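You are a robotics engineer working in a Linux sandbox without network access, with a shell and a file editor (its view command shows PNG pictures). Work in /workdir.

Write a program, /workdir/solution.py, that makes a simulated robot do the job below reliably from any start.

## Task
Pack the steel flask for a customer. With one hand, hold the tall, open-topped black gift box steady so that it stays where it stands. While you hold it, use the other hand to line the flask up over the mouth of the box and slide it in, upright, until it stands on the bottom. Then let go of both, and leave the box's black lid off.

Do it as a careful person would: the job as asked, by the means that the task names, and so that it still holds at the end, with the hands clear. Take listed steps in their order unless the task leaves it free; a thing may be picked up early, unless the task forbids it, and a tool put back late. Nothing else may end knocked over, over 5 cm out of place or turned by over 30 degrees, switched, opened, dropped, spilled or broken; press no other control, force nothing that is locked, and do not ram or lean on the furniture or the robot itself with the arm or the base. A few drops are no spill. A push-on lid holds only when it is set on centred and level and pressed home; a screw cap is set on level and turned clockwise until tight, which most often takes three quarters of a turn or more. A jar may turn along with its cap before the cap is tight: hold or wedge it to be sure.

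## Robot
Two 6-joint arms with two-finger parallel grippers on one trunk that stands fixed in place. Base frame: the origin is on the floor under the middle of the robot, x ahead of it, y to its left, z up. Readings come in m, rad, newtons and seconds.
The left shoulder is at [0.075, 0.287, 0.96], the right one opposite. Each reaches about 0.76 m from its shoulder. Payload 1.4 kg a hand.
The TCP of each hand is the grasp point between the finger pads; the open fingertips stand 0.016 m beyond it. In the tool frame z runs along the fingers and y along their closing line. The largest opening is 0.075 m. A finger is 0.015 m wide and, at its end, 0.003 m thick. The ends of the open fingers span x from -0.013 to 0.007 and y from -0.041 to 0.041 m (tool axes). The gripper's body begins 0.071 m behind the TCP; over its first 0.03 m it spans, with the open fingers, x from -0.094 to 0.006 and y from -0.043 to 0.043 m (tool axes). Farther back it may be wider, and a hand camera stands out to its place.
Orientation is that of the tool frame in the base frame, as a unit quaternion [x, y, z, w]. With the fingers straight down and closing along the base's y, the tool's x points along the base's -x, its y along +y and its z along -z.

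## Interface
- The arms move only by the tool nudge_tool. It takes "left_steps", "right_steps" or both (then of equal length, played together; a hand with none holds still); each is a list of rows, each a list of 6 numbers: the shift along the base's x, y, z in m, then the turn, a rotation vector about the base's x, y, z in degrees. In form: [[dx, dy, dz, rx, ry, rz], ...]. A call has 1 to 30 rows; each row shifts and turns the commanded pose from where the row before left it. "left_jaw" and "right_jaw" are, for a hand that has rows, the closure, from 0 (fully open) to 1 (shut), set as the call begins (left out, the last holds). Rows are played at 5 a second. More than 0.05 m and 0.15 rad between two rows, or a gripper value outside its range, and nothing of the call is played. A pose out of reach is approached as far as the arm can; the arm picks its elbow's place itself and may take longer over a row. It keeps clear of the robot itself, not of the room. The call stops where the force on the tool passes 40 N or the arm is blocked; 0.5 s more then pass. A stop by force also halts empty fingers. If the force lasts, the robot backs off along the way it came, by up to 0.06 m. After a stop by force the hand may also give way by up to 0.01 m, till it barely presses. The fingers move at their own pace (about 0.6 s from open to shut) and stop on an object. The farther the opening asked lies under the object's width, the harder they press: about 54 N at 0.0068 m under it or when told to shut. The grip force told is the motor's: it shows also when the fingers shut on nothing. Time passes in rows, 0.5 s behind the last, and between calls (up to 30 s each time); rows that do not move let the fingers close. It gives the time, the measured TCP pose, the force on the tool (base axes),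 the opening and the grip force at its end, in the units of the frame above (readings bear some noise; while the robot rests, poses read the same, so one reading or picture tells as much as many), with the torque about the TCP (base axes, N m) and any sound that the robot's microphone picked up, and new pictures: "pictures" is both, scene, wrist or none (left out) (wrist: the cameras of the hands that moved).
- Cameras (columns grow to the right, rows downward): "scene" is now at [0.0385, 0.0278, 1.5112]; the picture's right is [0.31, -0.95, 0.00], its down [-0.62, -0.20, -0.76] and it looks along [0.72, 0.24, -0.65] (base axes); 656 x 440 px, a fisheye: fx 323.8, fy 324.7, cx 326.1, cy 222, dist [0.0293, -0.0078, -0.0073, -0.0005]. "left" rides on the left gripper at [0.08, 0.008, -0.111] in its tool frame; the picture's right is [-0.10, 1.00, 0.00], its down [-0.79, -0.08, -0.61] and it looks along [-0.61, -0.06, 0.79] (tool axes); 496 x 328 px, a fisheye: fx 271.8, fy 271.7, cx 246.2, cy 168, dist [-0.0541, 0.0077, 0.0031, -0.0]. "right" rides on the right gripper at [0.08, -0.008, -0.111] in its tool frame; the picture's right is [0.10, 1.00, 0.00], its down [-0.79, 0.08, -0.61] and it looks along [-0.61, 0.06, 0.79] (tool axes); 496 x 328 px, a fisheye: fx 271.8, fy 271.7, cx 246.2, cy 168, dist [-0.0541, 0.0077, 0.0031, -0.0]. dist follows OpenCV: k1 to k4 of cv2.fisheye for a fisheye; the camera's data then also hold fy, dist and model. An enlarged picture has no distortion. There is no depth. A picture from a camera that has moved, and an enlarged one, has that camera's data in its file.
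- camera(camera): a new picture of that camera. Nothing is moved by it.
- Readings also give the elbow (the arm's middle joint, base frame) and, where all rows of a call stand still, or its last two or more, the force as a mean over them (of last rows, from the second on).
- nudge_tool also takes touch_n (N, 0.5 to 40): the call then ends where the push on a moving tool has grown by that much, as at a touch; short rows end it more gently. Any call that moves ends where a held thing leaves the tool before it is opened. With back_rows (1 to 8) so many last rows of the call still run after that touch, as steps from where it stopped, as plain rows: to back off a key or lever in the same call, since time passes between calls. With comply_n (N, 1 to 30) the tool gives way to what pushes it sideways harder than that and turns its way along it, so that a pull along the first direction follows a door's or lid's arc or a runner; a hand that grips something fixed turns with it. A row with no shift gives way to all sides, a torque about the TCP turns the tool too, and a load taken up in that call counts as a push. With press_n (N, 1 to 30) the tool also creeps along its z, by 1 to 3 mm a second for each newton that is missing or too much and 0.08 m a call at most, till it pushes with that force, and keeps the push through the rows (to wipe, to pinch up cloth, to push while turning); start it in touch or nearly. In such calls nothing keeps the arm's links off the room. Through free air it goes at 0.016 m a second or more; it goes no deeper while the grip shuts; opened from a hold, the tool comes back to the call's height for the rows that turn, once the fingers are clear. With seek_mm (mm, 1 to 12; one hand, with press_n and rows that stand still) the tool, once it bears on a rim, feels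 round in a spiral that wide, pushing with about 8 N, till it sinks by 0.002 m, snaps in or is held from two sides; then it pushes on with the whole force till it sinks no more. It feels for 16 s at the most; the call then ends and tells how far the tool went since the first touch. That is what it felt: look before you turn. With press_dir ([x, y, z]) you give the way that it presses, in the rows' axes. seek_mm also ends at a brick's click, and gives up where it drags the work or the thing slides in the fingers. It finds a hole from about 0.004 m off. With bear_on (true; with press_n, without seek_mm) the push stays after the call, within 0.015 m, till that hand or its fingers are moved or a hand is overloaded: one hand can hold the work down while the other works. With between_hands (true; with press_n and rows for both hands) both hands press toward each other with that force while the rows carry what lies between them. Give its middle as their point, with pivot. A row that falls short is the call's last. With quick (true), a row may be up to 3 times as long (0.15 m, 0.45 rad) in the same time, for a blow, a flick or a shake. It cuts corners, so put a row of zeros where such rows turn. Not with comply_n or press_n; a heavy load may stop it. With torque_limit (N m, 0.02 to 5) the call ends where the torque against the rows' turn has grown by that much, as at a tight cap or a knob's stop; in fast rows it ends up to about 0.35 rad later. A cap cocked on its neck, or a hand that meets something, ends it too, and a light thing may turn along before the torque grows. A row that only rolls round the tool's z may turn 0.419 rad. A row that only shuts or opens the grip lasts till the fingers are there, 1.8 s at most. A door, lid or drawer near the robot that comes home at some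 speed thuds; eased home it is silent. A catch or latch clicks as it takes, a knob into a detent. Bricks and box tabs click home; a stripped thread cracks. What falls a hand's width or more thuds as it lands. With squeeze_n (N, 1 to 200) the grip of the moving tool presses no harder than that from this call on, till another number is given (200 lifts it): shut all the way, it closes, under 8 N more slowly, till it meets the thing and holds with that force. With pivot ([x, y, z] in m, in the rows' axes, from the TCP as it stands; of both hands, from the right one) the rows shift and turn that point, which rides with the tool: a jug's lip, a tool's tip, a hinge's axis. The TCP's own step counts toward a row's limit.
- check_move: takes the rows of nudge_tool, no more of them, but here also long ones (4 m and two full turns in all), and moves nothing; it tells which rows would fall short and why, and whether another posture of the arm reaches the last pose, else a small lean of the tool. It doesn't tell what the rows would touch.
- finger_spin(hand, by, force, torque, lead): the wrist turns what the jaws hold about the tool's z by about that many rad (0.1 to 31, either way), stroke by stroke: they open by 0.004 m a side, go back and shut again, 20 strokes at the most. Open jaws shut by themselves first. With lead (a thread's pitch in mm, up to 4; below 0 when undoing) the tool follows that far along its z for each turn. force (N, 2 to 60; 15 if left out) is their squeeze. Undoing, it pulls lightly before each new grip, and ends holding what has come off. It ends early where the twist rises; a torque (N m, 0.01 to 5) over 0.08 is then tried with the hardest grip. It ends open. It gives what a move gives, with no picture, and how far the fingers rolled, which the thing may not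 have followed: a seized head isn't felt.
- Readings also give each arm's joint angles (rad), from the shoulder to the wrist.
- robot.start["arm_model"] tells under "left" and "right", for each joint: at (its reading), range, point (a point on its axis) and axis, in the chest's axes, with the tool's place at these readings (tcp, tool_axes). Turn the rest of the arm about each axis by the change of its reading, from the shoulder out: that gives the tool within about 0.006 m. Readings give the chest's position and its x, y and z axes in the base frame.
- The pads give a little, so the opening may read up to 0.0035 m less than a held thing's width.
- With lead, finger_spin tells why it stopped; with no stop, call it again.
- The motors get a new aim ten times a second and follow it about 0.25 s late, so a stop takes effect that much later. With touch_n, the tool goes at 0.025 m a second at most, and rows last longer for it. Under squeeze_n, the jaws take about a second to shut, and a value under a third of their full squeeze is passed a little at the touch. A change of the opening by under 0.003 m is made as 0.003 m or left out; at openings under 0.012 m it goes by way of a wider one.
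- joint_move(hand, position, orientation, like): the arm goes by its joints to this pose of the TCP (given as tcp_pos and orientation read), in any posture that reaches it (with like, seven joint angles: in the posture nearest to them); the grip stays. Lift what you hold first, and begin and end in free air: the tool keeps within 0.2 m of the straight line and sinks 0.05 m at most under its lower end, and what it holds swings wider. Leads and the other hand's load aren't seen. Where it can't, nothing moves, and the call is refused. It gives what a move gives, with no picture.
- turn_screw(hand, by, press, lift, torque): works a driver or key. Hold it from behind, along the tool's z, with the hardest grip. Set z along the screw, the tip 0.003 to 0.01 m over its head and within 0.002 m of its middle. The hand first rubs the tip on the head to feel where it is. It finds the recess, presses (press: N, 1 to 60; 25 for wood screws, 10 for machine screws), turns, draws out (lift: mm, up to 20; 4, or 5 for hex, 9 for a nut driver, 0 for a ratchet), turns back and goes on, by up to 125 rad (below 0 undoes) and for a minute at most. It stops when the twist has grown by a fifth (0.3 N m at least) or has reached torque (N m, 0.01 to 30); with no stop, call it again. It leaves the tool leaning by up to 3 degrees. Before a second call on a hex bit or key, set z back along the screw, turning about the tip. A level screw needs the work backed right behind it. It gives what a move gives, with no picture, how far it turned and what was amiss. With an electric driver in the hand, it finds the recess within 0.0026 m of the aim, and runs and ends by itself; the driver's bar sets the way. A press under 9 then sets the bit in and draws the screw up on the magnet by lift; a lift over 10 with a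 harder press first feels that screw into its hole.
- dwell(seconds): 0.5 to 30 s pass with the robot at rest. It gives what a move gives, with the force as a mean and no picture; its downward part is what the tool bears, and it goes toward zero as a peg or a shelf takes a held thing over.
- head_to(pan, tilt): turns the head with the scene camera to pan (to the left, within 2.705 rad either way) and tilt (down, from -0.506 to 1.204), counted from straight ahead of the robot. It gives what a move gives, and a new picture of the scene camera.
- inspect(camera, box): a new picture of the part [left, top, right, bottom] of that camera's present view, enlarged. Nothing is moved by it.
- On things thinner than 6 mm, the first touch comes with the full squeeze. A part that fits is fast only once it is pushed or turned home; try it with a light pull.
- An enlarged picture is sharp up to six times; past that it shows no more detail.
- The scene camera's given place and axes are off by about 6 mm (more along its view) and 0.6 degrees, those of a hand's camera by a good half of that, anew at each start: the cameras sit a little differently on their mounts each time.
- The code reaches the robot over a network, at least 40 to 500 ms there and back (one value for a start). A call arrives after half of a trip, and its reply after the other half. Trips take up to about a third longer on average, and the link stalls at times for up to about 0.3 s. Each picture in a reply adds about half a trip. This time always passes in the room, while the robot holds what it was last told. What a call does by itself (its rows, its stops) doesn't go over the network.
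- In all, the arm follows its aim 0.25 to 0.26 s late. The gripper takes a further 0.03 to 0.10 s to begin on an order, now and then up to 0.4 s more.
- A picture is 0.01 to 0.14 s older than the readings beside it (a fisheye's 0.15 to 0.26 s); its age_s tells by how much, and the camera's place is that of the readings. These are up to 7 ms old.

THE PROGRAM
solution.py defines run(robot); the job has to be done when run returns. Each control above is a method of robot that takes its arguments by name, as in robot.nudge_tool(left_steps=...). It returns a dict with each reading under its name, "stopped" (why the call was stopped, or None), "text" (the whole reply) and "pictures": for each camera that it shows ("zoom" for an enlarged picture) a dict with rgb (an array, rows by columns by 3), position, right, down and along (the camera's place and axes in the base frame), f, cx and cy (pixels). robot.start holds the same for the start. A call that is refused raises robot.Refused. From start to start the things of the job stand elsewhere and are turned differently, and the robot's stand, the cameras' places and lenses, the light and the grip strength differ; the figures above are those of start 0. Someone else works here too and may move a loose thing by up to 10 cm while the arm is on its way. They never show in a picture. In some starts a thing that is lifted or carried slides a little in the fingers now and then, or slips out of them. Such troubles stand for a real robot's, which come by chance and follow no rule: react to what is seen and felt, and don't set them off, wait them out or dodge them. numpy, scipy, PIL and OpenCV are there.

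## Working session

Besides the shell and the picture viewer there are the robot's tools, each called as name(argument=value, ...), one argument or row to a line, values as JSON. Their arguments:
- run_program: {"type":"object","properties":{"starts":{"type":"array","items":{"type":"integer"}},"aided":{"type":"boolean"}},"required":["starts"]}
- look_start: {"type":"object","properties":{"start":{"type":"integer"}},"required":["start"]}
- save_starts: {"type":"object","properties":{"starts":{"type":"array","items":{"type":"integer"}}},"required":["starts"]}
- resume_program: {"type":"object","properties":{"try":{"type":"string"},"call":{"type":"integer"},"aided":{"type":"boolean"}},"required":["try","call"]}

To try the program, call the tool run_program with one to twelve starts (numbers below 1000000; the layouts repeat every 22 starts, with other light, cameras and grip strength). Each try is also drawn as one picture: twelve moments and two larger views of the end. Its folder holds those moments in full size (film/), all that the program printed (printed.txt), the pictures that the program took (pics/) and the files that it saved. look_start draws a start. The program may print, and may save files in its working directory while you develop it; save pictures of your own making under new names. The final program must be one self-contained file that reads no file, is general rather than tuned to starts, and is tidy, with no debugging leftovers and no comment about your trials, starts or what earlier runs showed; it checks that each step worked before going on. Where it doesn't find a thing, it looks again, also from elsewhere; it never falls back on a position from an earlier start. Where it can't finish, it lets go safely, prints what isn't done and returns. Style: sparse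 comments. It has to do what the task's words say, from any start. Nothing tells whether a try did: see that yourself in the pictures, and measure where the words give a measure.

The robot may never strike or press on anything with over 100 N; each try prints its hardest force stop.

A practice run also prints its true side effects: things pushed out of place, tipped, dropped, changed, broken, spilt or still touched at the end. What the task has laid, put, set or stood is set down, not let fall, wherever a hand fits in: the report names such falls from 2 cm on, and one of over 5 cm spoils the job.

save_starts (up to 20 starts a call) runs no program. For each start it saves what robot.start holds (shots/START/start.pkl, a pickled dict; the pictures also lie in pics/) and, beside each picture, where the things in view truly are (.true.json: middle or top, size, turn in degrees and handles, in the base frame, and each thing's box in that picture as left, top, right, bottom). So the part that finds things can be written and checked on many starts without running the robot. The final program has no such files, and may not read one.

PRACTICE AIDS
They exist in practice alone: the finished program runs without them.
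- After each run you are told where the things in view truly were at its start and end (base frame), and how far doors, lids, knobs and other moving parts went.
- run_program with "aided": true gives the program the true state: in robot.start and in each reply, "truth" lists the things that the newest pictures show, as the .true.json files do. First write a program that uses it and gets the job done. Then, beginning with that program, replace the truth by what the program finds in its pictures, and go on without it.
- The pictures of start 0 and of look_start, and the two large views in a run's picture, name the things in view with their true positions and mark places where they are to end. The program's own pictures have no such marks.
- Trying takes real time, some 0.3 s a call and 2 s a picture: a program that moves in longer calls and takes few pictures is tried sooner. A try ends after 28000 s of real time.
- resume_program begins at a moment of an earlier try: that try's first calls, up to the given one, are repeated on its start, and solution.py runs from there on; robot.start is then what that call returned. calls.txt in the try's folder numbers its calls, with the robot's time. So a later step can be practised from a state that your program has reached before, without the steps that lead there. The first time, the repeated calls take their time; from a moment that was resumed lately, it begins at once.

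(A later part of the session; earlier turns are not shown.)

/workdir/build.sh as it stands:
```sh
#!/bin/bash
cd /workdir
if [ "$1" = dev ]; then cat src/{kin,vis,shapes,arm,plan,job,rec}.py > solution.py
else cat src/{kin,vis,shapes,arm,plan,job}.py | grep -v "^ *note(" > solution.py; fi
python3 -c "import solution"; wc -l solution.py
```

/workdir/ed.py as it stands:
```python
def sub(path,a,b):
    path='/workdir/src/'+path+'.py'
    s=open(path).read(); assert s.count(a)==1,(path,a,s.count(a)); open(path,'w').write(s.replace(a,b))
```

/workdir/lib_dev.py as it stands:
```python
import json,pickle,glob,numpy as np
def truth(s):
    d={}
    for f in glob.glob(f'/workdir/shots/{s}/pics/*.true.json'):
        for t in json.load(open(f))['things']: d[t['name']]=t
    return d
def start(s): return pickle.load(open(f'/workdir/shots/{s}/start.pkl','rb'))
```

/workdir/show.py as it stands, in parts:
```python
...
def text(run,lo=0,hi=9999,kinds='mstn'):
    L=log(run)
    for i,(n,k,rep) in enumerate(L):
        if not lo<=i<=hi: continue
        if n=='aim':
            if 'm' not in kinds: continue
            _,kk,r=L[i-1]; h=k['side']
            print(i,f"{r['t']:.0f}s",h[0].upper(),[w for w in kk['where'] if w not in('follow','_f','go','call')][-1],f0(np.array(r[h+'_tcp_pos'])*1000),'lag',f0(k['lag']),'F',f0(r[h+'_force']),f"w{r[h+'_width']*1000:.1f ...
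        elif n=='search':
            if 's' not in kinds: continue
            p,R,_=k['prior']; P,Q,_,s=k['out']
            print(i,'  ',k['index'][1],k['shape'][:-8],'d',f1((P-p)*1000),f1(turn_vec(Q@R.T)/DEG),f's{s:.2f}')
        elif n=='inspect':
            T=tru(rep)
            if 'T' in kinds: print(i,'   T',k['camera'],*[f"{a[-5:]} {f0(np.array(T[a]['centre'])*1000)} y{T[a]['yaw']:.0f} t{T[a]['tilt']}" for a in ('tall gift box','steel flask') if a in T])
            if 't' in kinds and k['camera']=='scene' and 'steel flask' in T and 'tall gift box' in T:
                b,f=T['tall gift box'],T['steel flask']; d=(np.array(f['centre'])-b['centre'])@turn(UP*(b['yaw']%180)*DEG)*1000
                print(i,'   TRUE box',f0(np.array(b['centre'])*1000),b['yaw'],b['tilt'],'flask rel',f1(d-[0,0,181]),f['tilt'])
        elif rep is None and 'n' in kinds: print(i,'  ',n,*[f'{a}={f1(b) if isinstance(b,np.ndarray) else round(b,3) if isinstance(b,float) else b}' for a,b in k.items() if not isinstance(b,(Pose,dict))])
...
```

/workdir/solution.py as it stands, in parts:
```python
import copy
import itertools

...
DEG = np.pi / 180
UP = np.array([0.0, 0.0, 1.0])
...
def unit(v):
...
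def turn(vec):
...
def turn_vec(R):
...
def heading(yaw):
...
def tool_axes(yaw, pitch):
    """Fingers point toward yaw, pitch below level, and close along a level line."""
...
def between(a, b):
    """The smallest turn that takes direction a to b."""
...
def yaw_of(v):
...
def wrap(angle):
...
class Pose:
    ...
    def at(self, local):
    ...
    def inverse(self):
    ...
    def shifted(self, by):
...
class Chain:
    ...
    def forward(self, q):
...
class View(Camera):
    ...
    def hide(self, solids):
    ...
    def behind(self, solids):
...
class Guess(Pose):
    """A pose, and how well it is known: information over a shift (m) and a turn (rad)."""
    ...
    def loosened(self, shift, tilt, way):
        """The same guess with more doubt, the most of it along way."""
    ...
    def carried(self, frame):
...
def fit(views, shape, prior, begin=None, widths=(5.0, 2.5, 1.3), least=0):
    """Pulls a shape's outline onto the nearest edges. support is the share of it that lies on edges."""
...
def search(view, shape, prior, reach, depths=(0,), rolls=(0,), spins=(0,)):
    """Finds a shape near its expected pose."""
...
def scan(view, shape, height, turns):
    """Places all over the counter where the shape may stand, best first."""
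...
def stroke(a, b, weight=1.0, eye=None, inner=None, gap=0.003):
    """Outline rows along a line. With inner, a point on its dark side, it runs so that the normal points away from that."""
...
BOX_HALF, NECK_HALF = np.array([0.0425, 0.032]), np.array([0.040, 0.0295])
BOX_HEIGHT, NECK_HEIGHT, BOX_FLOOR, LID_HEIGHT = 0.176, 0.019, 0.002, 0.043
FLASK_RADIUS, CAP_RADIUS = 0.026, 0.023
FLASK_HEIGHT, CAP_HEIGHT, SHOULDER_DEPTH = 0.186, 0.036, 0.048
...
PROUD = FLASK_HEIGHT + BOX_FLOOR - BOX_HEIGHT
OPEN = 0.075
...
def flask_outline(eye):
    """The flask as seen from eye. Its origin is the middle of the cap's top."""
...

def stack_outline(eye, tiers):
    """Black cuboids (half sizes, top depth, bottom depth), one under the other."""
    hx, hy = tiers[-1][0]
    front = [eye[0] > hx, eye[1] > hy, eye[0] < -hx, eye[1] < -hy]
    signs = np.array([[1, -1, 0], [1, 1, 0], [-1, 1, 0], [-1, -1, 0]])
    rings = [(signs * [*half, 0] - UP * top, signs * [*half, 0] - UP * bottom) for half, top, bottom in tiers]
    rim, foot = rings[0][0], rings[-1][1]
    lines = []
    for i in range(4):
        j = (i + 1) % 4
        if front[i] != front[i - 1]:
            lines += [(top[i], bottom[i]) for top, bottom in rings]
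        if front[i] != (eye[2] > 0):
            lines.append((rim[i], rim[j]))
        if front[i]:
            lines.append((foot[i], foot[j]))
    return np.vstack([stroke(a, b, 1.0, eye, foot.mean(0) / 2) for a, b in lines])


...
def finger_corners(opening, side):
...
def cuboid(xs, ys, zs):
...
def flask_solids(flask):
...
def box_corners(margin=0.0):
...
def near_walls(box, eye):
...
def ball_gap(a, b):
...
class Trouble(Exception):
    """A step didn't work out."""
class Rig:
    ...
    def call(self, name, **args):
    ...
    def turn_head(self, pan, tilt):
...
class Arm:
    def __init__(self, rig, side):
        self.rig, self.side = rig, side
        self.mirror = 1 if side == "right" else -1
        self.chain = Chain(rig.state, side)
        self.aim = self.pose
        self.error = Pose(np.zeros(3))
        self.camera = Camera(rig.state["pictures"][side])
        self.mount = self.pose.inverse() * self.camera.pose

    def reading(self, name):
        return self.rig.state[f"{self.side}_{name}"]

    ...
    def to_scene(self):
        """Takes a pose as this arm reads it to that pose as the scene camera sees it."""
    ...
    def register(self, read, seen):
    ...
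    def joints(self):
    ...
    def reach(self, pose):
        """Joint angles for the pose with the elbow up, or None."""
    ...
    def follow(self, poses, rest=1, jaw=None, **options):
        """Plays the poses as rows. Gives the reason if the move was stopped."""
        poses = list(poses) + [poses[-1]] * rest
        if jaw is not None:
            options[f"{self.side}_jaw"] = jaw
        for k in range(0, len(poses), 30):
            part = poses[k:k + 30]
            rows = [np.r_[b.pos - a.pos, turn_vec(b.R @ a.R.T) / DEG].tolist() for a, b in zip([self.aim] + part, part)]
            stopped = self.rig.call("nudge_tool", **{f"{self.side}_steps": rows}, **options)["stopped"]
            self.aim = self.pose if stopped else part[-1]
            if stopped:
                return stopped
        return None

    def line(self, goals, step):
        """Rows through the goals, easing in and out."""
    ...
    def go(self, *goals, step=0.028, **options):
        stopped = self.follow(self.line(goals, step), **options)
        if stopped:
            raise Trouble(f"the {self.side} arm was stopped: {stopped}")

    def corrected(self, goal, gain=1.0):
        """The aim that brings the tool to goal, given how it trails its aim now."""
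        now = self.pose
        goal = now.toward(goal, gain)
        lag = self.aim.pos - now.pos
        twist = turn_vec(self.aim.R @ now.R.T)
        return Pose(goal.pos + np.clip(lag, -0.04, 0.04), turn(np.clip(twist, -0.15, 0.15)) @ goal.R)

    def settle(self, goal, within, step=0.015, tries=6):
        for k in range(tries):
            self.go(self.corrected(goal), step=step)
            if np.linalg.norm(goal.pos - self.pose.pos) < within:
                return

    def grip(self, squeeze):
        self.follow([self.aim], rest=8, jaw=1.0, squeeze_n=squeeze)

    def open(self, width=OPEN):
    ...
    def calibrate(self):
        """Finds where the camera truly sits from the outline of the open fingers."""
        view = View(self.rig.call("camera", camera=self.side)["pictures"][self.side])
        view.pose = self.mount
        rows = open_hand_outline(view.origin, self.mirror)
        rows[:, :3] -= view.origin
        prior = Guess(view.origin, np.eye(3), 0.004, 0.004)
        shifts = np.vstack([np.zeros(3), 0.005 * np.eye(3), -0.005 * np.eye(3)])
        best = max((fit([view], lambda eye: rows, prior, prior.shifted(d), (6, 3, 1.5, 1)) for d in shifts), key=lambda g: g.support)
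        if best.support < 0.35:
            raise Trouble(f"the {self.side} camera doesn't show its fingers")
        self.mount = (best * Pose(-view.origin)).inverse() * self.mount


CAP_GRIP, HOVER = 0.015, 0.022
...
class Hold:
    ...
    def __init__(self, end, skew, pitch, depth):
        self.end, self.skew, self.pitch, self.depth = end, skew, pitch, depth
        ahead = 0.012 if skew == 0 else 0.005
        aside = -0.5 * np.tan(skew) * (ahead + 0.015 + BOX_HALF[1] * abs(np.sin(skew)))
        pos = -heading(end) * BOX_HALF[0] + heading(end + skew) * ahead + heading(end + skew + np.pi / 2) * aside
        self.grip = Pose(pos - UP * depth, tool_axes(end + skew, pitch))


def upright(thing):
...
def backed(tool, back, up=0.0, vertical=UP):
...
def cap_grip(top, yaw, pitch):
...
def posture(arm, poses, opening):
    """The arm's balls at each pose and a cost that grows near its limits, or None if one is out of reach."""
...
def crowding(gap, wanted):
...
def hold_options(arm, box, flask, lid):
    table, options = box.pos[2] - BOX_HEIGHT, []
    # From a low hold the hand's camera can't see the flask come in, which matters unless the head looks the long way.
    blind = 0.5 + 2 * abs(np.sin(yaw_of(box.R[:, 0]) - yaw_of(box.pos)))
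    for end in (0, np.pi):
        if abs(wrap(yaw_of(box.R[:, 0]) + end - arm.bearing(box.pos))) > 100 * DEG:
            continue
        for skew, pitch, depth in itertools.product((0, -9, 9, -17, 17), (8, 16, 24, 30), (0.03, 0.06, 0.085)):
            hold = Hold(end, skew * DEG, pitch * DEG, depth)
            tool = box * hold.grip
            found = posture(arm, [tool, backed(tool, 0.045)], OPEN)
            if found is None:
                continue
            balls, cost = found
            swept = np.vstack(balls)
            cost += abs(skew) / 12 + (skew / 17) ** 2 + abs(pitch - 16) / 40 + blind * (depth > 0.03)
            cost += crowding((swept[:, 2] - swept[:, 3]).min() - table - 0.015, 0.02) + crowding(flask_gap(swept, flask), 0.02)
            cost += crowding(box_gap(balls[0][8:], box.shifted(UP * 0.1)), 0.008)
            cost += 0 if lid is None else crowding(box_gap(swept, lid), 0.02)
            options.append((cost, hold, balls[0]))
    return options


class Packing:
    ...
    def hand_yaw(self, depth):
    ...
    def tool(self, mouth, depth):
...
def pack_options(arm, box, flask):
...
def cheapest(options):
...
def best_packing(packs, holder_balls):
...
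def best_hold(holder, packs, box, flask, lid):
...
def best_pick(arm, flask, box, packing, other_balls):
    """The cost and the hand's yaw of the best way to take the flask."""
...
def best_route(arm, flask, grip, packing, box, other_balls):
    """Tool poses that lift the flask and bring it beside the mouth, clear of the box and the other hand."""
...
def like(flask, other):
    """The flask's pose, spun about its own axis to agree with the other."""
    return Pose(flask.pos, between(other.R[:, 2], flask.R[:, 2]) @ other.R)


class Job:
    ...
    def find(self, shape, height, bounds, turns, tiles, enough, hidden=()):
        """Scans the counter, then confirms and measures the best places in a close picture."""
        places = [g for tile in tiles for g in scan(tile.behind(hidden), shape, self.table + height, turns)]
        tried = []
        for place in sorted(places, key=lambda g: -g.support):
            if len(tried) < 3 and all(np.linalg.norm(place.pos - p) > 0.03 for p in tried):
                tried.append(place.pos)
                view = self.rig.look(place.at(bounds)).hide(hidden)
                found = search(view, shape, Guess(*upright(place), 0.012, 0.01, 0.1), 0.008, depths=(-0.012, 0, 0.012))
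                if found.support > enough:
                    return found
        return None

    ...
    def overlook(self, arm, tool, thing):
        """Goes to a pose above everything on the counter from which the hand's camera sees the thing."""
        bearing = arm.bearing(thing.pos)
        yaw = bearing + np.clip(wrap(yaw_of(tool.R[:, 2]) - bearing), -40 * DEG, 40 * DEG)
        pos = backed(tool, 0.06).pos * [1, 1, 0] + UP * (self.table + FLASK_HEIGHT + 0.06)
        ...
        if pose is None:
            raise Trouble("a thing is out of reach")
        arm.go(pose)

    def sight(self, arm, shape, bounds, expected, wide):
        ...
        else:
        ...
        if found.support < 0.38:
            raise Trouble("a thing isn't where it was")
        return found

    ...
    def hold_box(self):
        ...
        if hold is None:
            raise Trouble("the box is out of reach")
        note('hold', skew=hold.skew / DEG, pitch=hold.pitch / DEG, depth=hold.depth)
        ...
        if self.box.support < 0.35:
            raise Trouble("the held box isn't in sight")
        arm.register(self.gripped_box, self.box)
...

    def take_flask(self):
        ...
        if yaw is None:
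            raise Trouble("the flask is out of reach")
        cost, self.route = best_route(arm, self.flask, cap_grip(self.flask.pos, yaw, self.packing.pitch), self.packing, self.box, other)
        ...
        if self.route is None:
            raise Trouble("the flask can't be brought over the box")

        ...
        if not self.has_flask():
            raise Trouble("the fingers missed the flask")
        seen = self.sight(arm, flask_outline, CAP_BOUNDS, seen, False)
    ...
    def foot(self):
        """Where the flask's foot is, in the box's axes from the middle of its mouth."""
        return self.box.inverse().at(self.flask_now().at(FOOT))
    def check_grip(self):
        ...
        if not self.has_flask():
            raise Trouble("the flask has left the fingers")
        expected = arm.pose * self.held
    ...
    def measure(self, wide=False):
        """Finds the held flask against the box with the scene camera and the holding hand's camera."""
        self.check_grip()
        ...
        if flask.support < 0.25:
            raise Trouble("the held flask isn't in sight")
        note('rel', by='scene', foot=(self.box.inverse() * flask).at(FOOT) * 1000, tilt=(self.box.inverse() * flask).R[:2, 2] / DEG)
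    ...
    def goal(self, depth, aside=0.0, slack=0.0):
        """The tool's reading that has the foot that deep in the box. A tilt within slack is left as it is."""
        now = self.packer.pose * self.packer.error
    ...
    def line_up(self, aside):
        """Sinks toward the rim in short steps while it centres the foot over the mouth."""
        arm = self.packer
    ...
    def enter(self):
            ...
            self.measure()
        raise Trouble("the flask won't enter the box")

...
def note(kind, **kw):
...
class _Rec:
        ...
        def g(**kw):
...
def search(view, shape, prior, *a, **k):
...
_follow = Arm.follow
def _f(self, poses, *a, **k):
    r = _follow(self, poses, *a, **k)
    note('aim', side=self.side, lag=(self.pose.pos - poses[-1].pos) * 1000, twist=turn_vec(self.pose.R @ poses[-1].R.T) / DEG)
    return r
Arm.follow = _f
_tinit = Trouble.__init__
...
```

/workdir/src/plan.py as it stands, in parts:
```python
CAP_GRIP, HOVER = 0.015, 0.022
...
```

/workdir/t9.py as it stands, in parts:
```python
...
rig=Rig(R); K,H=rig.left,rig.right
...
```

```bash
cd /workdir && python3 - <<'E'
from ed import *
sub('arm','''        """Plays the poses as rows. Gives the reason if the move was stopped."""
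''','''        """Plays the poses as rows."""
''')
sub('arm','''            stopped = self.rig.call("nudge_tool", **{f"{self.side}_steps": rows}, **options)["stopped"]
            self.aim = self.pose if stopped else part[-1]
            if stopped:
                return stopped
        return None
''','''            sag = np.clip(self.aim.pos[2] - self.pose.pos[2], 0, 0.02)
            reply = self.rig.call("nudge_tool", **{f"{self.side}_steps": rows}, **options)
            if reply["stopped"]:
                self.aim = self.pose
                raise Trouble(reply["stopped"])
            if "out of reach" in reply["text"]:
                self.aim = self.pose.shifted(UP * sag)
                if np.linalg.norm(poses[-1].pos - self.aim.pos) > 0.025:
                    raise Trouble(f"the {self.side} arm fell short")
                return
            self.aim = part[-1]
''')
sub('arm','''        stopped = self.follow(self.line(goals, step), **options)
        if stopped:
            raise Trouble(f"the {self.side} arm was stopped: {stopped}")
''','''        self.follow(self.line(goals, step), **options)

    def raised(self, q, floor):
        """The joint angles with the shoulder turned back till the hand is above floor."""
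        for lift in np.arange(0, 0.8, 0.01):
            lifted = q - lift * np.eye(6)[1]
            hand = self.balls(lifted)[:-10]
            if (hand[:, 2] - hand[:, 3]).min() > floor:
                break
        return lifted

    def travel(self, goal, floor):
        """Takes the empty hand up, across above floor and to the goal, by its joints."""
        begin, end = self.joints, self.reach(goal)
        n = int(np.linalg.norm(end - begin) / 0.06) + 2
        across = [self.raised(begin + (0.5 - 0.5 * np.cos(a)) * (end - begin), floor) for a in np.linspace(0, np.pi, n)]
        path = [begin, *across, end]
        path = [q for a, b in zip(path, path[1:]) for q in np.linspace(a, b, int(np.abs(b - a).max() / 0.05) + 2)[1:]]
        self.go(*(Pose(*self.chain.forward(q)[:2]) for q in path), goal, step=0.045)
''')
sub('arm','''    def settle(self, goal, within, step=0.015, tries=6):
        for k in range(tries):
            self.go(self.corrected(goal), step=step)
            if np.linalg.norm(goal.pos - self.pose.pos) < within:
                return
''','''    def settle(self, goal, within):
        for k in range(6):
            self.go(self.corrected(goal, 0.7 if k else 1), step=0.013)
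            if np.linalg.norm((goal.pos - self.pose.pos) @ goal.R / within) < 1:
                return
''')
sub('plan','''        aside = -0.5 * np.tan(skew) * (ahead + 0.015 + BOX_HALF[1] * abs(np.sin(skew)))''','''        aside = -0.009 * np.tan(skew)''')
sub('plan','ahead = 0.012 if skew == 0 else 0.005','ahead = 0.012 if skew == 0 else 0.008')
sub('plan','(0, -9, 9, -17, 17)','(0, -7, 7, -12, 12, -17, 17)')
sub('plan','cost += abs(skew) / 12 + (skew / 17) ** 2 +','cost += abs(skew) / 14 + abs(skew / 11) ** 3 +')
sub('plan','[tool, backed(tool, 0.045)], OPEN)','[tool, backed(tool, 0.04)], OPEN)')
sub('plan','''            if found is None:
                continue
            balls, cost = found
            swept''','''            if found is None or arm.reach(backed(tool, 0.055, 0.015)) is None:
                continue
            balls, cost = found
            swept''')
sub('rec','''    r = _follow(self, poses, *a, **k)
    note('aim', side=self.side, lag=(self.pose.pos - poses[-1].pos) * 1000, twist=turn_vec(self.pose.R @ poses[-1].R.T) / DEG)
    return r
''','''    try: _follow(self, poses, *a, **k)
    finally: note('aim', side=self.side, lag=(self.pose.pos - poses[-1].pos) * 1000, twist=turn_vec(self.pose.R @ poses[-1].R.T) / DEG)
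''')
s=open('/workdir/show.py').read()
s=s.replace("_,kk,r=L[i-1];","_,kk,r=[l for l in L[:i] if l[0]=='nudge_tool'][-1];").replace("r['stopped'] or '')","r['stopped'] or '','SHORT' if 'out of reach' in r['text'] else '')")
open('/workdir/show.py','w').write(s)
E
cat > src/job.py <<'E'


BOX_SQUEEZE, FLASK_SQUEEZE = 12, 60
ATTEMPTS = 7
HALF_TURNS = [turn(UP * a) for a in np.arange(8) * np.pi / 8]
FLASK_BOUNDS = cuboid((-0.036, 0.036), (-0.036, 0.036), (0.008, -FLASK_HEIGHT - 0.008))
CAP_BOUNDS = cuboid((-0.03, 0.03), (-0.03, 0.03), (0.006, -0.08))
MOUTH_BOUNDS = cuboid((-0.045, 0.045), (-0.036, 0.036), (-0.07, 0.05))
FOOT = -UP * FLASK_HEIGHT


def like(flask, other):
    """The flask's pose, spun about its own axis to agree with the other."""
    return Pose(flask.pos, between(other.R[:, 2], flask.R[:, 2]) @ other.R)


def best_supported(guesses):
    return max(guesses, key=lambda g: g.support)


class Job:
    def __init__(self, robot):
        self.rig = Rig(robot)
        self.holder, self.packer = self.rig.right, self.rig.left
        self.table = 0.8
        self.box = self.flask = self.lid = None
        self.stand = self.gripped_box = None
        self.packing = self.route = None
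        self.held = self.picked = None
        self.trail = []

    # Finding things

    def park(self, arm):
        yaw = -arm.mirror * 22 * DEG
        pose = Pose(arm.chain.points[0] * [1, 1, 0] + 0.36 * heading(yaw) + UP * 1.16, tool_axes(yaw, 12 * DEG))
        arm.error = Pose(np.zeros(3))
        if np.linalg.norm(arm.pose.pos - pose.pos) > 0.03:
            arm.travel(pose, self.table + 0.27)
        if arm.width < OPEN - 0.002:
            arm.open()

    def outlooks(self):
        """Pictures of the counter, first from the head and then from the free hands, each with a way to look closer."""
        heights = (self.table, self.table + 0.19)
        for pan, strips in ((0, ((-0.02, 0.38), (-0.38, 0.08))), (0.3, ((0.15, 0.5), (-0.15, 0.2))), (-0.3, ((-0.5, -0.15), (-0.2, 0.15)))):
            self.rig.turn_head(pan, 0.92)
            yield [self.rig.look(cuboid((0.28, 0.68), ys, heights)) for ys in strips], self.rig.look
        self.rig.turn_head(0.0, 0.92)
        for arm in [self.packer] + [self.holder] * (self.gripped_box is None):
            yaw = arm.mirror * 35 * DEG
            arm.travel(Pose(arm.chain.points[0] * [1, 1, 0] + 0.33 * heading(yaw) + UP * 1.13, tool_axes(yaw, 60 * DEG)), self.table + 0.27)
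            yield [arm.look(cuboid((0.28, 0.68), (-0.4, 0.4), heights))], arm.look
            self.park(arm)

    def find(self, outlook, shape, height, bounds, turns, enough, hidden=()):
        """Scans the counter, then confirms and measures the best places in a close picture."""
        tiles, look = outlook
        places = [g for tile in tiles for g in scan(tile.behind(hidden), shape, self.table + height, turns)]
        tried = []
        for place in sorted(places, key=lambda g: -g.support):
            if len(tried) < 3 and place.support > 0.45 * enough and all(np.linalg.norm(place.pos - p) > 0.03 for p in tried):
                tried.append(place.pos)
                view = look(place.at(bounds)).hide(hidden)
                found = search(view, shape, Guess(*upright(place), 0.012, 0.01, 0.1), 0.008, depths=(-0.012, 0, 0.012))
                if found.support > enough:
                    return found
        return None

    def survey(self):
        box, self.flask = self.gripped_box and self.box, None
        for outlook in self.outlooks():
            if box is None:
                box = self.find(outlook, box_outline, BOX_HEIGHT, box_corners(0.012), HALF_TURNS, 0.55)
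                if box is None:
                    continue
                self.box, self.table = box, box.pos[2] - BOX_HEIGHT
                lids = [g for tile in outlook[0] for g in scan(tile.behind([box.at(box_corners())]), lid_outline, self.table + LID_HEIGHT, HALF_TURNS)]
                self.lid = max((g for g in lids if g.support > 0.45), key=lambda g: g.support, default=None)
            self.flask = self.find(outlook, flask_outline, FLASK_HEIGHT, FLASK_BOUNDS, [np.eye(3)], 0.35, [box.at(box_corners())])
            if self.flask:
                return
        raise Trouble(f"the {'flask' if box else 'box'} isn't in sight")

    def is_packed(self):
        """Whether the flask's cap shows in the mouth, as high as when it stands on the bottom."""
        view = self.rig.look(self.box.at(box_corners(0.02)))
        box = search(view, box_outline, Guess(*self.box, (0.01, 0.01, 0.001), 0.01, 0.06), 0.02)
        view = view.behind([box.at(box_corners()[1::2])] + near_walls(box, view.origin))
        cap = search(view, cap_top_outline, Guess(box.at(UP * PROUD), box.R, (0.008, 0.008, 0.002), 0.01), 0.016)
        along, across, _ = box.inverse().at(cap.pos)
        note('packed', at=box.inverse().at(cap.pos) * 1000, box=box.support, cap=cap.support)
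        return box.support > 0.35 and cap.support > 0.4 and abs(along) < 0.02 and abs(across) < 0.009

    # Taking hold

    def overlook(self, arm, tool, thing):
        """Goes to a pose above everything on the counter from which the hand's camera sees the thing."""
        bearing, options = arm.bearing(thing.pos), []
        other = (self.packer if arm is self.holder else self.holder).balls()
        yaw = bearing + np.clip(wrap(yaw_of(tool.R[:, 2]) - bearing), -40 * DEG, 40 * DEG)
        pos = backed(tool, 0.06).pos * [1, 1, 0] + UP * (self.table + FLASK_HEIGHT + 0.06)
        for back, pitch in itertools.product((0, 0.03, 0.06, 0.09), (45, 38)):
            pose = Pose(pos - heading(yaw) * back, tool_axes(yaw, pitch * DEG))
            found = posture(arm, [pose], OPEN)
            if found:
                options.append((found[1] + 20 * back - pitch / 25 + crowding(ball_gap(found[0][0], other), 0.04), pose))
        if not options:
            raise Trouble("a thing is out of reach")
        arm.travel(cheapest(options)[1], self.table + FLASK_HEIGHT + 0.04)

    def sight(self, arm, shape, expected, wide):
        bounds, spins = (CAP_BOUNDS, (0,)) if shape is flask_outline else (box_corners(0.006), (-0.1, 0, 0.1))
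        if wide:
            view = arm.look(expected.at(bounds * [1.6, 1.6, 1] + UP * 0.02))
            found = search(view, shape, Guess(*expected, 0.015, 0.06, 0.1), 0.04, np.linspace(-0.024, 0.024, 5), np.linspace(-0.09, 0.09, 5), spins)
        else:
            view = arm.look(expected.at(bounds))
            found = search(view, shape, Guess(*expected, 0.005, 0.02, 0.06), 0.012, (-0.006, 0, 0.006), (-0.02, 0, 0.02), spins)
        if found.support < 0.4:
            raise Trouble("a thing isn't where it was")
        return found

    def approach(self, arm, shape, thing, grip, standoff, within):
        """Closes in by stages, looking after each. Gives the thing's pose as this arm reads it."""
        self.overlook(arm, grip(thing), thing)
        seen = self.sight(arm, shape, thing, True)
        arm.settle(backed(grip(seen), 0.055, 0.015, seen.R[:, 2]), 0.02)
        seen = self.sight(arm, shape, seen, True)
        for back in (standoff, 0):
            for _ in range(3):
                arm.settle(backed(grip(seen), back, 0, seen.R[:, 2]), within)
                seen = self.sight(arm, shape, seen, False)
                miss = arm.pose.inverse() * backed(grip(seen), back, 0, seen.R[:, 2])
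                if np.abs(miss.pos / within)[[1] if back else [0, 1, 2]].max() < 1.8:
                    break
            else:
                raise Trouble(f"the {arm.side} hand doesn't get into place")
        return seen

    def hold_box(self):
        arm = self.holder
        _, hold = best_hold(arm, pack_options(self.packer, self.box, self.flask), upright(self.box), self.flask, self.lid)
        if hold is None:
            raise Trouble("the box is out of reach")
        note('hold', skew=hold.skew / DEG, pitch=hold.pitch / DEG, depth=hold.depth)
        seen = self.approach(arm, box_outline, self.box, lambda box: box * hold.grip, 0.038, np.array([0.004, 0.0012, 0.003]))
        arm.grip(BOX_SQUEEZE)
        self.check_hold()
        seen = self.sight(arm, box_outline, seen, False)
        if np.linalg.norm((seen.pos - self.box.pos)[:2]) > 0.018:
            self.box = upright(seen.shifted(UP * (self.box.pos[2] - seen.pos[2])))
        arm.register(seen, self.box)
        view = self.rig.look(self.box.at(box_corners(0.025)))
        box = search(view, box_outline, Guess(*self.box, (0.01, 0.01, 0.001), 0.004, 0.06), 0.025, spins=(-0.08, 0, 0.08))
        if box.support < 0.35:
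            raise Trouble("the held box isn't in sight")
        arm.register(seen, box)
        self.box, self.stand, self.gripped_box = box, box, seen

    def check_hold(self):
        if not 0.058 < self.holder.width < 0.0735:
            self.gripped_box = None
            raise Trouble("the box isn't in the fingers")

    def take_flask(self):
        arm, other = self.packer, self.holder.balls()
        _, self.packing = best_packing(pack_options(arm, self.box, self.flask), other)
        yaw = self.packing and best_pick(arm, self.flask, self.box, self.packing, other)[1]
        if yaw is None:
            raise Trouble("the flask is out of reach")
        _, self.route = best_route(arm, self.flask, cap_grip(self.flask.pos, yaw, self.packing.pitch), self.packing, self.box, other)
        note('packing', route=_, **{k: v / DEG for k, v in vars(self.packing).items()})
        if self.route is None:
            raise Trouble("the flask can't be brought over the box")

        def grip(flask):
            return Pose(flask.pos, between(UP, flask.R[:, 2])) * cap_grip(np.zeros(3), yaw, self.packing.pitch)

        seen = self.approach(arm, flask_outline, self.flask, grip, 0.03, np.array([0.0015, 0.002, 0.002]))
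        arm.grip(FLASK_SQUEEZE)
        if not self.has_flask():
            raise Trouble("the fingers missed the flask")
        self.picked = self.sight(arm, flask_outline, seen, False)
        self.held = arm.pose.inverse() * self.picked
        arm.register(self.picked, like(Pose([*self.picked.pos[:2], self.table + FLASK_HEIGHT], self.stand.R), self.picked))

    # Following the held flask

    def has_flask(self):
        return abs(self.packer.width - 2 * CAP_RADIUS) < 0.004

    def flask_now(self):
        return self.packer.pose * self.packer.error * self.held

    def foot(self):
        """Where the flask's foot is, in the box's axes from the middle of its mouth."""
        return self.box.inverse().at(self.flask_now().at(FOOT))

    def check_grip(self):
        """Looks whether the flask has slid or swung in the fingers."""
        arm = self.packer
        if not self.has_flask():
            raise Trouble("the flask has left the fingers")
        expected = arm.pose * self.held
        view = arm.look(expected.at(CAP_BOUNDS)).hide([(arm.to_scene.inverse() * self.box).at(box_corners(0.004))])
        same = fit([view], flask_outline, Guess(*expected, 0.0005, 0.004), widths=(2.5, 1.3))
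        seen = search(view, flask_outline, Guess(*expected, 0.004, 0.04), 0.016)
        if seen.support < 0.4:
            swung = [arm.pose * Pose(np.zeros(3), turn([0, angle * DEG, 0])) * self.held for angle in (-24, -16, -8, 0, 8, 16, 24)]
            seen = best_supported(search(view, flask_outline, Guess(*pose, 0.006, 0.06), 0.02, (-0.006, 0, 0.006)) for pose in swung)
        if seen.support > max(0.35, same.support + 0.08):
            self.held = arm.pose.inverse() * like(seen, expected)
        note('held', top=self.held.pos * 1000, axis=self.held.R[1:, 2] / DEG, same=same.support, new=seen.support)

    def measure(self, wide=False):
        """Finds the held flask against the box with the scene camera and the holding hand's camera."""
        self.check_hold()
        self.check_grip()
        expected = self.flask_now()
        view = self.rig.look(np.vstack([expected.at(FLASK_BOUNDS), self.box.at(box_corners(0.006))]))
        box = search(view.behind(flask_solids(expected)), box_outline, Guess(*self.stand, (0.003, 0.003, 0.0004), 0.01, 0.03), 0.012)
        self.box = box if box.support > 0.35 else self.box
        view = view.behind(near_walls(self.box, view.origin))
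        flask = search(view, flask_outline, Guess(*expected, 0.003, 0.015), 0.008)
        if wide or flask.support < 0.3:
            flask = search(view, flask_outline, Guess(*expected, (0.012, 0.012, 0.006), 0.04), 0.03, (-0.012, 0, 0.012), np.linspace(-0.08, 0.08, 7))
        if flask.support < 0.27:
            raise Trouble("the held flask isn't in sight")
        note('rel', by='scene', foot=(self.box.inverse() * flask).at(FOOT) * 1000, tilt=(self.box.inverse() * flask).R[:2, 2] / DEG)
        if not wide:
            flask = self.side_look(flask.loosened(0.0006, 0.003, 0.003 * unit(expected.at(FOOT) - view.origin)))
            note('rel', by='side', foot=(self.box.inverse() * flask).at(FOOT) * 1000, tilt=(self.box.inverse() * flask).R[:2, 2] / DEG)
        self.packer.register(self.packer.pose * self.held, like(flask, expected))

    def side_look(self, flask):
        view = self.holder.look(self.gripped_box.at(MOUTH_BOUNDS))
        box = search(view, box_outline, Guess(*self.gripped_box, 0.002, 0.006, 0.02), 0.005)
        if box.support < 0.4:
            return flask
        to_holder = box * self.box.inverse()
        side = search(view.behind([box.at(box_corners())]), flask_outline, flask.carried(to_holder), 0.006)
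        return to_holder.inverse() * side if side.support > 0.42 else flask

    def mouth_look(self):
        """Finds the mouth with the packing hand's camera, once that is low enough to see it."""
        arm = self.packer
        expected = arm.to_scene.inverse() * self.box
        view = arm.look(expected.at(MOUTH_BOUNDS))
        box = search(view, box_outline, Guess(*expected, 0.003, 0.006, 0.03), 0.012, (-0.005, 0, 0.005))
        if box.support > 0.4:
            arm.register(box, self.box)
        note('mouth', foot=self.foot() * 1000, tilt=(self.box.inverse() * self.flask_now()).R[:2, 2] / DEG, s=box.support)

    # Packing

    def goal(self, depth, aside=0.0, slack=0.0):
        """The tool's reading that has the foot that deep in the box. A tilt within slack is left as it is."""
        now = self.packer.pose * self.packer.error
        axis = between(UP, self.stand.R[:, 2]) @ self.packing.axis(depth)
        R = between(now.R @ self.held.R[:, 2], axis) @ now.R
        R = turn(axis * wrap(self.packing.hand_yaw(depth) + np.pi / 2 - yaw_of(R[:, 1]))) @ R
        change = turn_vec(R @ now.R.T)
        R = turn(change * max(0, 1 - slack / (np.linalg.norm(change) + 1e-9))) @ now.R
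        return Pose(self.box.at([0, aside, -depth]) - R @ self.held.at(FOOT), R) * self.packer.error.inverse()

    def carry(self):
        arm = self.packer
        lifted, wide, beside = (pose * arm.error.inverse() for pose in self.route)
        arm.go(arm.aim.shifted(UP * 0.035), step=0.012)
        self.check_grip()
        self.trail = [arm.aim.shifted(UP * (lifted.pos[2] - arm.pose.pos[2])), arm.corrected(wide), arm.corrected(beside)]
        arm.go(*self.trail)
        self.measure(wide=True)
        arm.go(arm.aim.shifted(UP * max(0, HOVER - self.foot()[2])), arm.corrected(self.goal(-HOVER)), step=0.012)
        self.measure()

    def line_up(self, aside):
        """Sinks toward the rim in short steps while it centres the foot over the mouth."""
        def ready(slack):
            along, across, height = self.foot()
            return height < -0.006 or abs(along) < 0.006 and abs(across - aside) < slack and height < 0.012

        for k in range(6):
            if ready(0.001 + 0.00015 * k):
                return
            for _ in range(4):
                height = self.foot()[2]
                sink = np.clip(height - 0.008, 0, 0.005) if height > 0.002 else -0.005
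                self.packer.go(self.packer.corrected(self.goal(sink - height, aside, 0.012), 0.85), step=0.008)
                if ready(0.0008):
                    break
            self.measure()

    def enter(self):
        arm = self.packer
        for aside in (0, 0, 0.002, -0.002, 0.004, -0.004):
            self.line_up(aside)
            if np.linalg.norm(self.foot()[:2] / [0.012, 0.007]) > 1:
                raise Trouble("the flask doesn't come over the mouth")
            arm.go(arm.corrected(self.goal(0.014, aside, 0.02)), step=0.004)
            if self.foot()[2] > -0.012:
                arm.go(arm.aim.shifted(-UP * 0.01), step=0.004)
            self.measure()
            along, across, height = self.foot()
            if height < -0.009 and abs(along) < 0.02 and abs(across) < 0.012:
                return
            note('blocked', foot=self.foot() * 1000)
            arm.go(arm.aim.shifted(UP * 0.042), step=0.008)
            self.measure()
        raise Trouble("the flask won't enter the box")

    def way_down(self):
        """How far the hand can sink till the flask stands or the fingers meet the rim."""
        arm = self.packer
        edges = np.vstack([stroke(*finger_corners(arm.width, side)[[k, 5]])[:, :3] for side in (1, -1) for k in (2, 3)])
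        edges = (self.box.inverse() * arm.pose * arm.error).at(edges)
        out = (np.abs(edges[:, :2]) - NECK_HALF).max(1)
        return min(BOX_HEIGHT - BOX_FLOOR + self.foot()[2], *edges[np.abs(out + 0.0005) < 0.0025, 2], 1.0)

    def sink_to(self, depth):
        arm = self.packer
        goal = self.goal(depth)
        aim = arm.corrected(goal)
        arm.go(aim.shifted(UP * max(0, goal.pos[2] - 0.012 - aim.pos[2])), step=0.005)

    def lower(self):
        self.sink_to(0.045)
        self.measure()
        self.sink_to(0.085)
        self.check_grip()
        for depth in (0.12, 0.145):
            self.sink_to(depth)
            self.mouth_look()
        for _ in range(5):
            before = self.packer.pose.pos[2]
            self.sink_to(max(self.way_down(), 0) + 0.004 - self.foot()[2])
            self.mouth_look()
            note('end', way=self.way_down() * 1000)
            if self.way_down() < 0.005 and before - self.packer.pose.pos[2] < 0.0015:
                return
        if self.way_down() > 0.008:
            raise Trouble("the flask sticks in the box")

    # Letting go

    def release_flask(self):
        arm = self.packer
        arm.open(2 * CAP_RADIUS + 0.005)
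        self.held = None
        arm.go(arm.pose.shifted(UP * 0.04), step=0.01)

    def put_back(self):
        """Sets the flask down where it was taken."""
        arm = self.packer
        if np.linalg.norm(self.foot()[:2]) < 0.07:
            arm.go(*(self.goal(depth).shifted(UP * 0.018) for depth in (0.09, 0.03, -HOVER) if depth < max(0, -self.foot()[2])), step=0.01)
        if np.linalg.norm((arm.pose.pos - self.picked.pos)[:2]) > 0.03:
            arm.go(*self.trail[::-1])
        down = self.picked * self.held.inverse()
        arm.settle(down.shifted(UP * 0.025), 0.006)
        arm.go(Pose(down.pos, arm.aim.R), down.shifted(-UP * 0.003), step=0.005)

    def free(self, arm):
        """Opens the hand, draws it back and parks it."""
        arm.open()
        if arm.pose.pos[2] < self.table + FLASK_HEIGHT + 0.012:
            with contextlib.suppress(Trouble):
                arm.go(backed(arm.pose, 0.05), step=0.012)
        self.park(arm)

    def free_packer(self):
        if self.held and self.has_flask():
            self.put_back()
        self.held = None
        self.free(self.packer)

    def free_holder(self):
        self.gripped_box = None
        self.free(self.holder)

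    def attempt(self):
        for arm in (self.holder, self.packer):
            if not arm.calibrated:
                self.park(arm)
                arm.calibrate()
        if self.stand is None or not self.is_packed():
            self.survey()
            if self.gripped_box is None:
                self.hold_box()
            self.take_flask()
            self.carry()
            self.enter()
            self.lower()
            self.release_flask()
        self.free_packer()
        self.free_holder()
        if not self.is_packed():
            raise Trouble("the flask doesn't show in the box")

    def run(self):
        for _ in range(ATTEMPTS):
            try:
                self.attempt()
                print("Done: the flask stands in the box.")
                return
            except Trouble as why:
                print(f"Trouble: {why}")
                if 'sight' in str(why): return
            with contextlib.suppress(Trouble):
                self.free_packer()
                if self.gripped_box is None:
                    self.free_holder()
        for let_go in (self.free_packer, self.free_holder):
            with contextlib.suppress(Trouble):
                let_go()
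        print("Not done: the flask isn't packed.")


def run(robot):
    Job(robot).run()
E
python3 - <<'E'
from ed import *
sub('kin','import copy\n','import contextlib\nimport copy\n')
sub('arm','''self.camera.pose

    def reading''','''self.camera.pose
        self.calibrated = False

    def reading''')
sub('arm','''.inverse() * self.mount
''','''.inverse() * self.mount
        self.calibrated = True
''')
sub('shapes','''def stack_outline''','''def cap_top_outline(eye):
    rows = flask_outline(eye)
    return rows[rows[:, 2] > -PROUD]


def stack_outline''')
E
./build.sh dev; python3 t9.py | paste - - | cut -c1-95
cat > t15.py <<'E'
from solution import *
from lib_dev import *
for s in (2,12,13):
    class R:
        start=start(s)
    j=Job(R)
    for arm in (j.holder,j.packer):
        def fol(poses,**k):
            P=np.array([p.pos for p in poses]); print(len(poses),np.abs(np.diff(P,axis=0)).max().round(3),(P[::6]*1000).round().astype(int).tolist())
        arm.follow=fol; j.park(arm)
E
python3 t15.py
```

```text
1270 solution.py
0 by 81 | c 4.8 skew -7 p 16 d 0.03 pack 4.0 y0 p0 l6 s0 gap 51 pick 0.3 2s	    route 1.2 [arra
1 by 52 | c 0.2 skew 0 p 16 d 0.03 pack 0.2 y-15 p15 l0 s0 gap 28 pick 0.0 1s	    route 0.7 [ar
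2 by 70 | c 0.0 skew 0 p 16 d 0.03 pack 0.0 y0 p15 l0 s0 gap 58 pick 0.0 1s	    route 0.6 [arra
3 by -18 | c 2.3 skew 7 p 8 d 0.03 pack 1.3 y-45 p15 l0 s-15 gap 27 pick 0.0 1s	    route 0.9 [
4 by 41 | c 0.3 skew 0 p 16 d 0.03 pack 0.3 y-30 p15 l0 s0 gap 35 pick 0.0 1s	    route 0.8 [ar
5 by 70 | c 0.0 skew 0 p 16 d 0.03 pack 0.0 y0 p15 l0 s0 gap 43 pick 0.0 1s	    route 0.7 [arra
6 by 80 | c 0.0 skew 0 p 16 d 0.03 pack 0.0 y0 p15 l0 s0 gap 54 pick 0.2 1s	    route 0.4 [arra
7 by 2 | c 1.2 skew 0 p 16 d 0.03 pack 1.2 y-45 p15 l0 s-15 gap 35 pick 0.0 1s	    route 0.5 [a
8 by -15 | c 1.8 skew 7 p 8 d 0.03 pack 0.9 y-60 p15 l0 s0 gap 29 pick 0.0 1s	    route 0.6 [ar
9 by 60 | c 0.0 skew 0 p 16 d 0.03 pack 0.0 y0 p15 l0 s0 gap 48 pick 0.0 1s	    route 1.1 [arra
10 by -40 | c 6.4 skew 12 p 16 d 0.085 pack 1.5 y-45 p15 l0 s-15 gap 21 pick 0.0 1s	    route 0
11 by 0 | c 0.9 skew 0 p 8 d 0.03 pack 0.5 y-45 p15 l0 s0 gap 25 pick 0.0 1s	    route 0.6 [arr
12 by -3 | c 3.8 skew 0 p 24 d 0.03 pack 3.8 y-15 p0 l0 s-30 gap 33 pick 0.0 2s	    route 1.4 [
13 by 64 | c 0.3 skew 0 p 16 d 0.03 pack 0.3 y0 p20 l0 s0 gap 39 pick 0.0 1s	    route 0.8 [arr
14 by 56 | c 0.0 skew 0 p 16 d 0.03 pack 0.0 y0 p15 l0 s0 gap 37 pick 0.0 1s	    route 0.8 [arr
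15 by -7 | c 0.5 skew 0 p 16 d 0.03 pack 0.5 y-45 p15 l0 s0 gap 31 pick 0.0 1s	    route 0.9 [a
16 by 51 | c 0.2 skew 0 p 16 d 0.03 pack 0.2 y0 p15 l0 s0 gap 37 pick 0.0 1s	    route 1.1 [arr
17 by 45 | c 0.2 skew 0 p 16 d 0.03 pack 0.2 y-15 p15 l0 s0 gap 34 pick 0.0 1s	    route 0.7 [a
18 by 12 | c 0.7 skew 0 p 24 d 0.03 pack 0.5 y-45 p15 l0 s0 gap 41 pick 0.0 1s	    route 1.1 [a
19 by -11 | c 0.9 skew 0 p 16 d 0.03 pack 0.9 y-60 p10 l0 s0 gap 37 pick 0.0 1s	    route 0.9 [
20 by 56 | c 0.0 skew 0 p 16 d 0.03 pack 0.0 y0 p15 l0 s0 gap 45 pick 0.0 1s	    route 1.1 [arr
21 by 43 | c 0.3 skew 0 p 16 d 0.03 pack 0.3 y-30 p15 l0 s0 gap 33 pick 0.0 1s	    route 0.8 [a
50 0.012 [[324, -222, 1011], [301, -228, 1079], [312, -240, 1089], [345, -266, 1090], [375, -298, 1089], [400, -338, 1087], [409, -378, 1105], [403, -417, 1139], [394, -435, 1160]]
56 0.017 [[267, 52, 1032], [252, 67, 1093], [281, 82, 1093], [340, 129, 1096], [378, 174, 1097], [407, 223, 1095], [426, 276, 1094], [425, 352, 1121], [403, 418, 1151], [394, 435, 1160]]
52 0.011 [[200, -520, 1004], [185, -503, 1070], [180, -491, 1100], [224, -499, 1100], [263, -500, 1099], [308, -497, 1096], [350, -485, 1095], [380, -463, 1120], [394, -435, 1159]]
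51 0.019 [[268, 49, 1009], [249, 68, 1094], [273, 80, 1095], [334, 126, 1097], [386, 188, 1096], [413, 241, 1094], [429, 326, 1104], [408, 408, 1144], [394, 435, 1160]]
52 0.015 [[305, -130, 1007], [284, -142, 1081], [296, -155, 1093], [345, -196, 1094], [376, -233, 1094], [404, -280, 1091], [420, -332, 1093], [412, -396, 1130], [394, -434, 1159]]
54 0.015 [[314, 114, 1008], [295, 126, 1082], [305, 139, 1094], [355, 183, 1094], [384, 220, 1092], [409, 266, 1091], [425, 316, 1091], [420, 377, 1120], [398, 428, 1155]]
```

```bash
cd /workdir && python3 - <<'E'
from ed import *
sub('arm','np.linalg.norm(end - begin) / 0.06','np.linalg.norm(end - begin) / 0.1')
sub('arm','np.abs(b - a).max() / 0.05','np.abs(b - a).max() / 0.08')
E
./build.sh dev
```

```text
1270 solution.py
```

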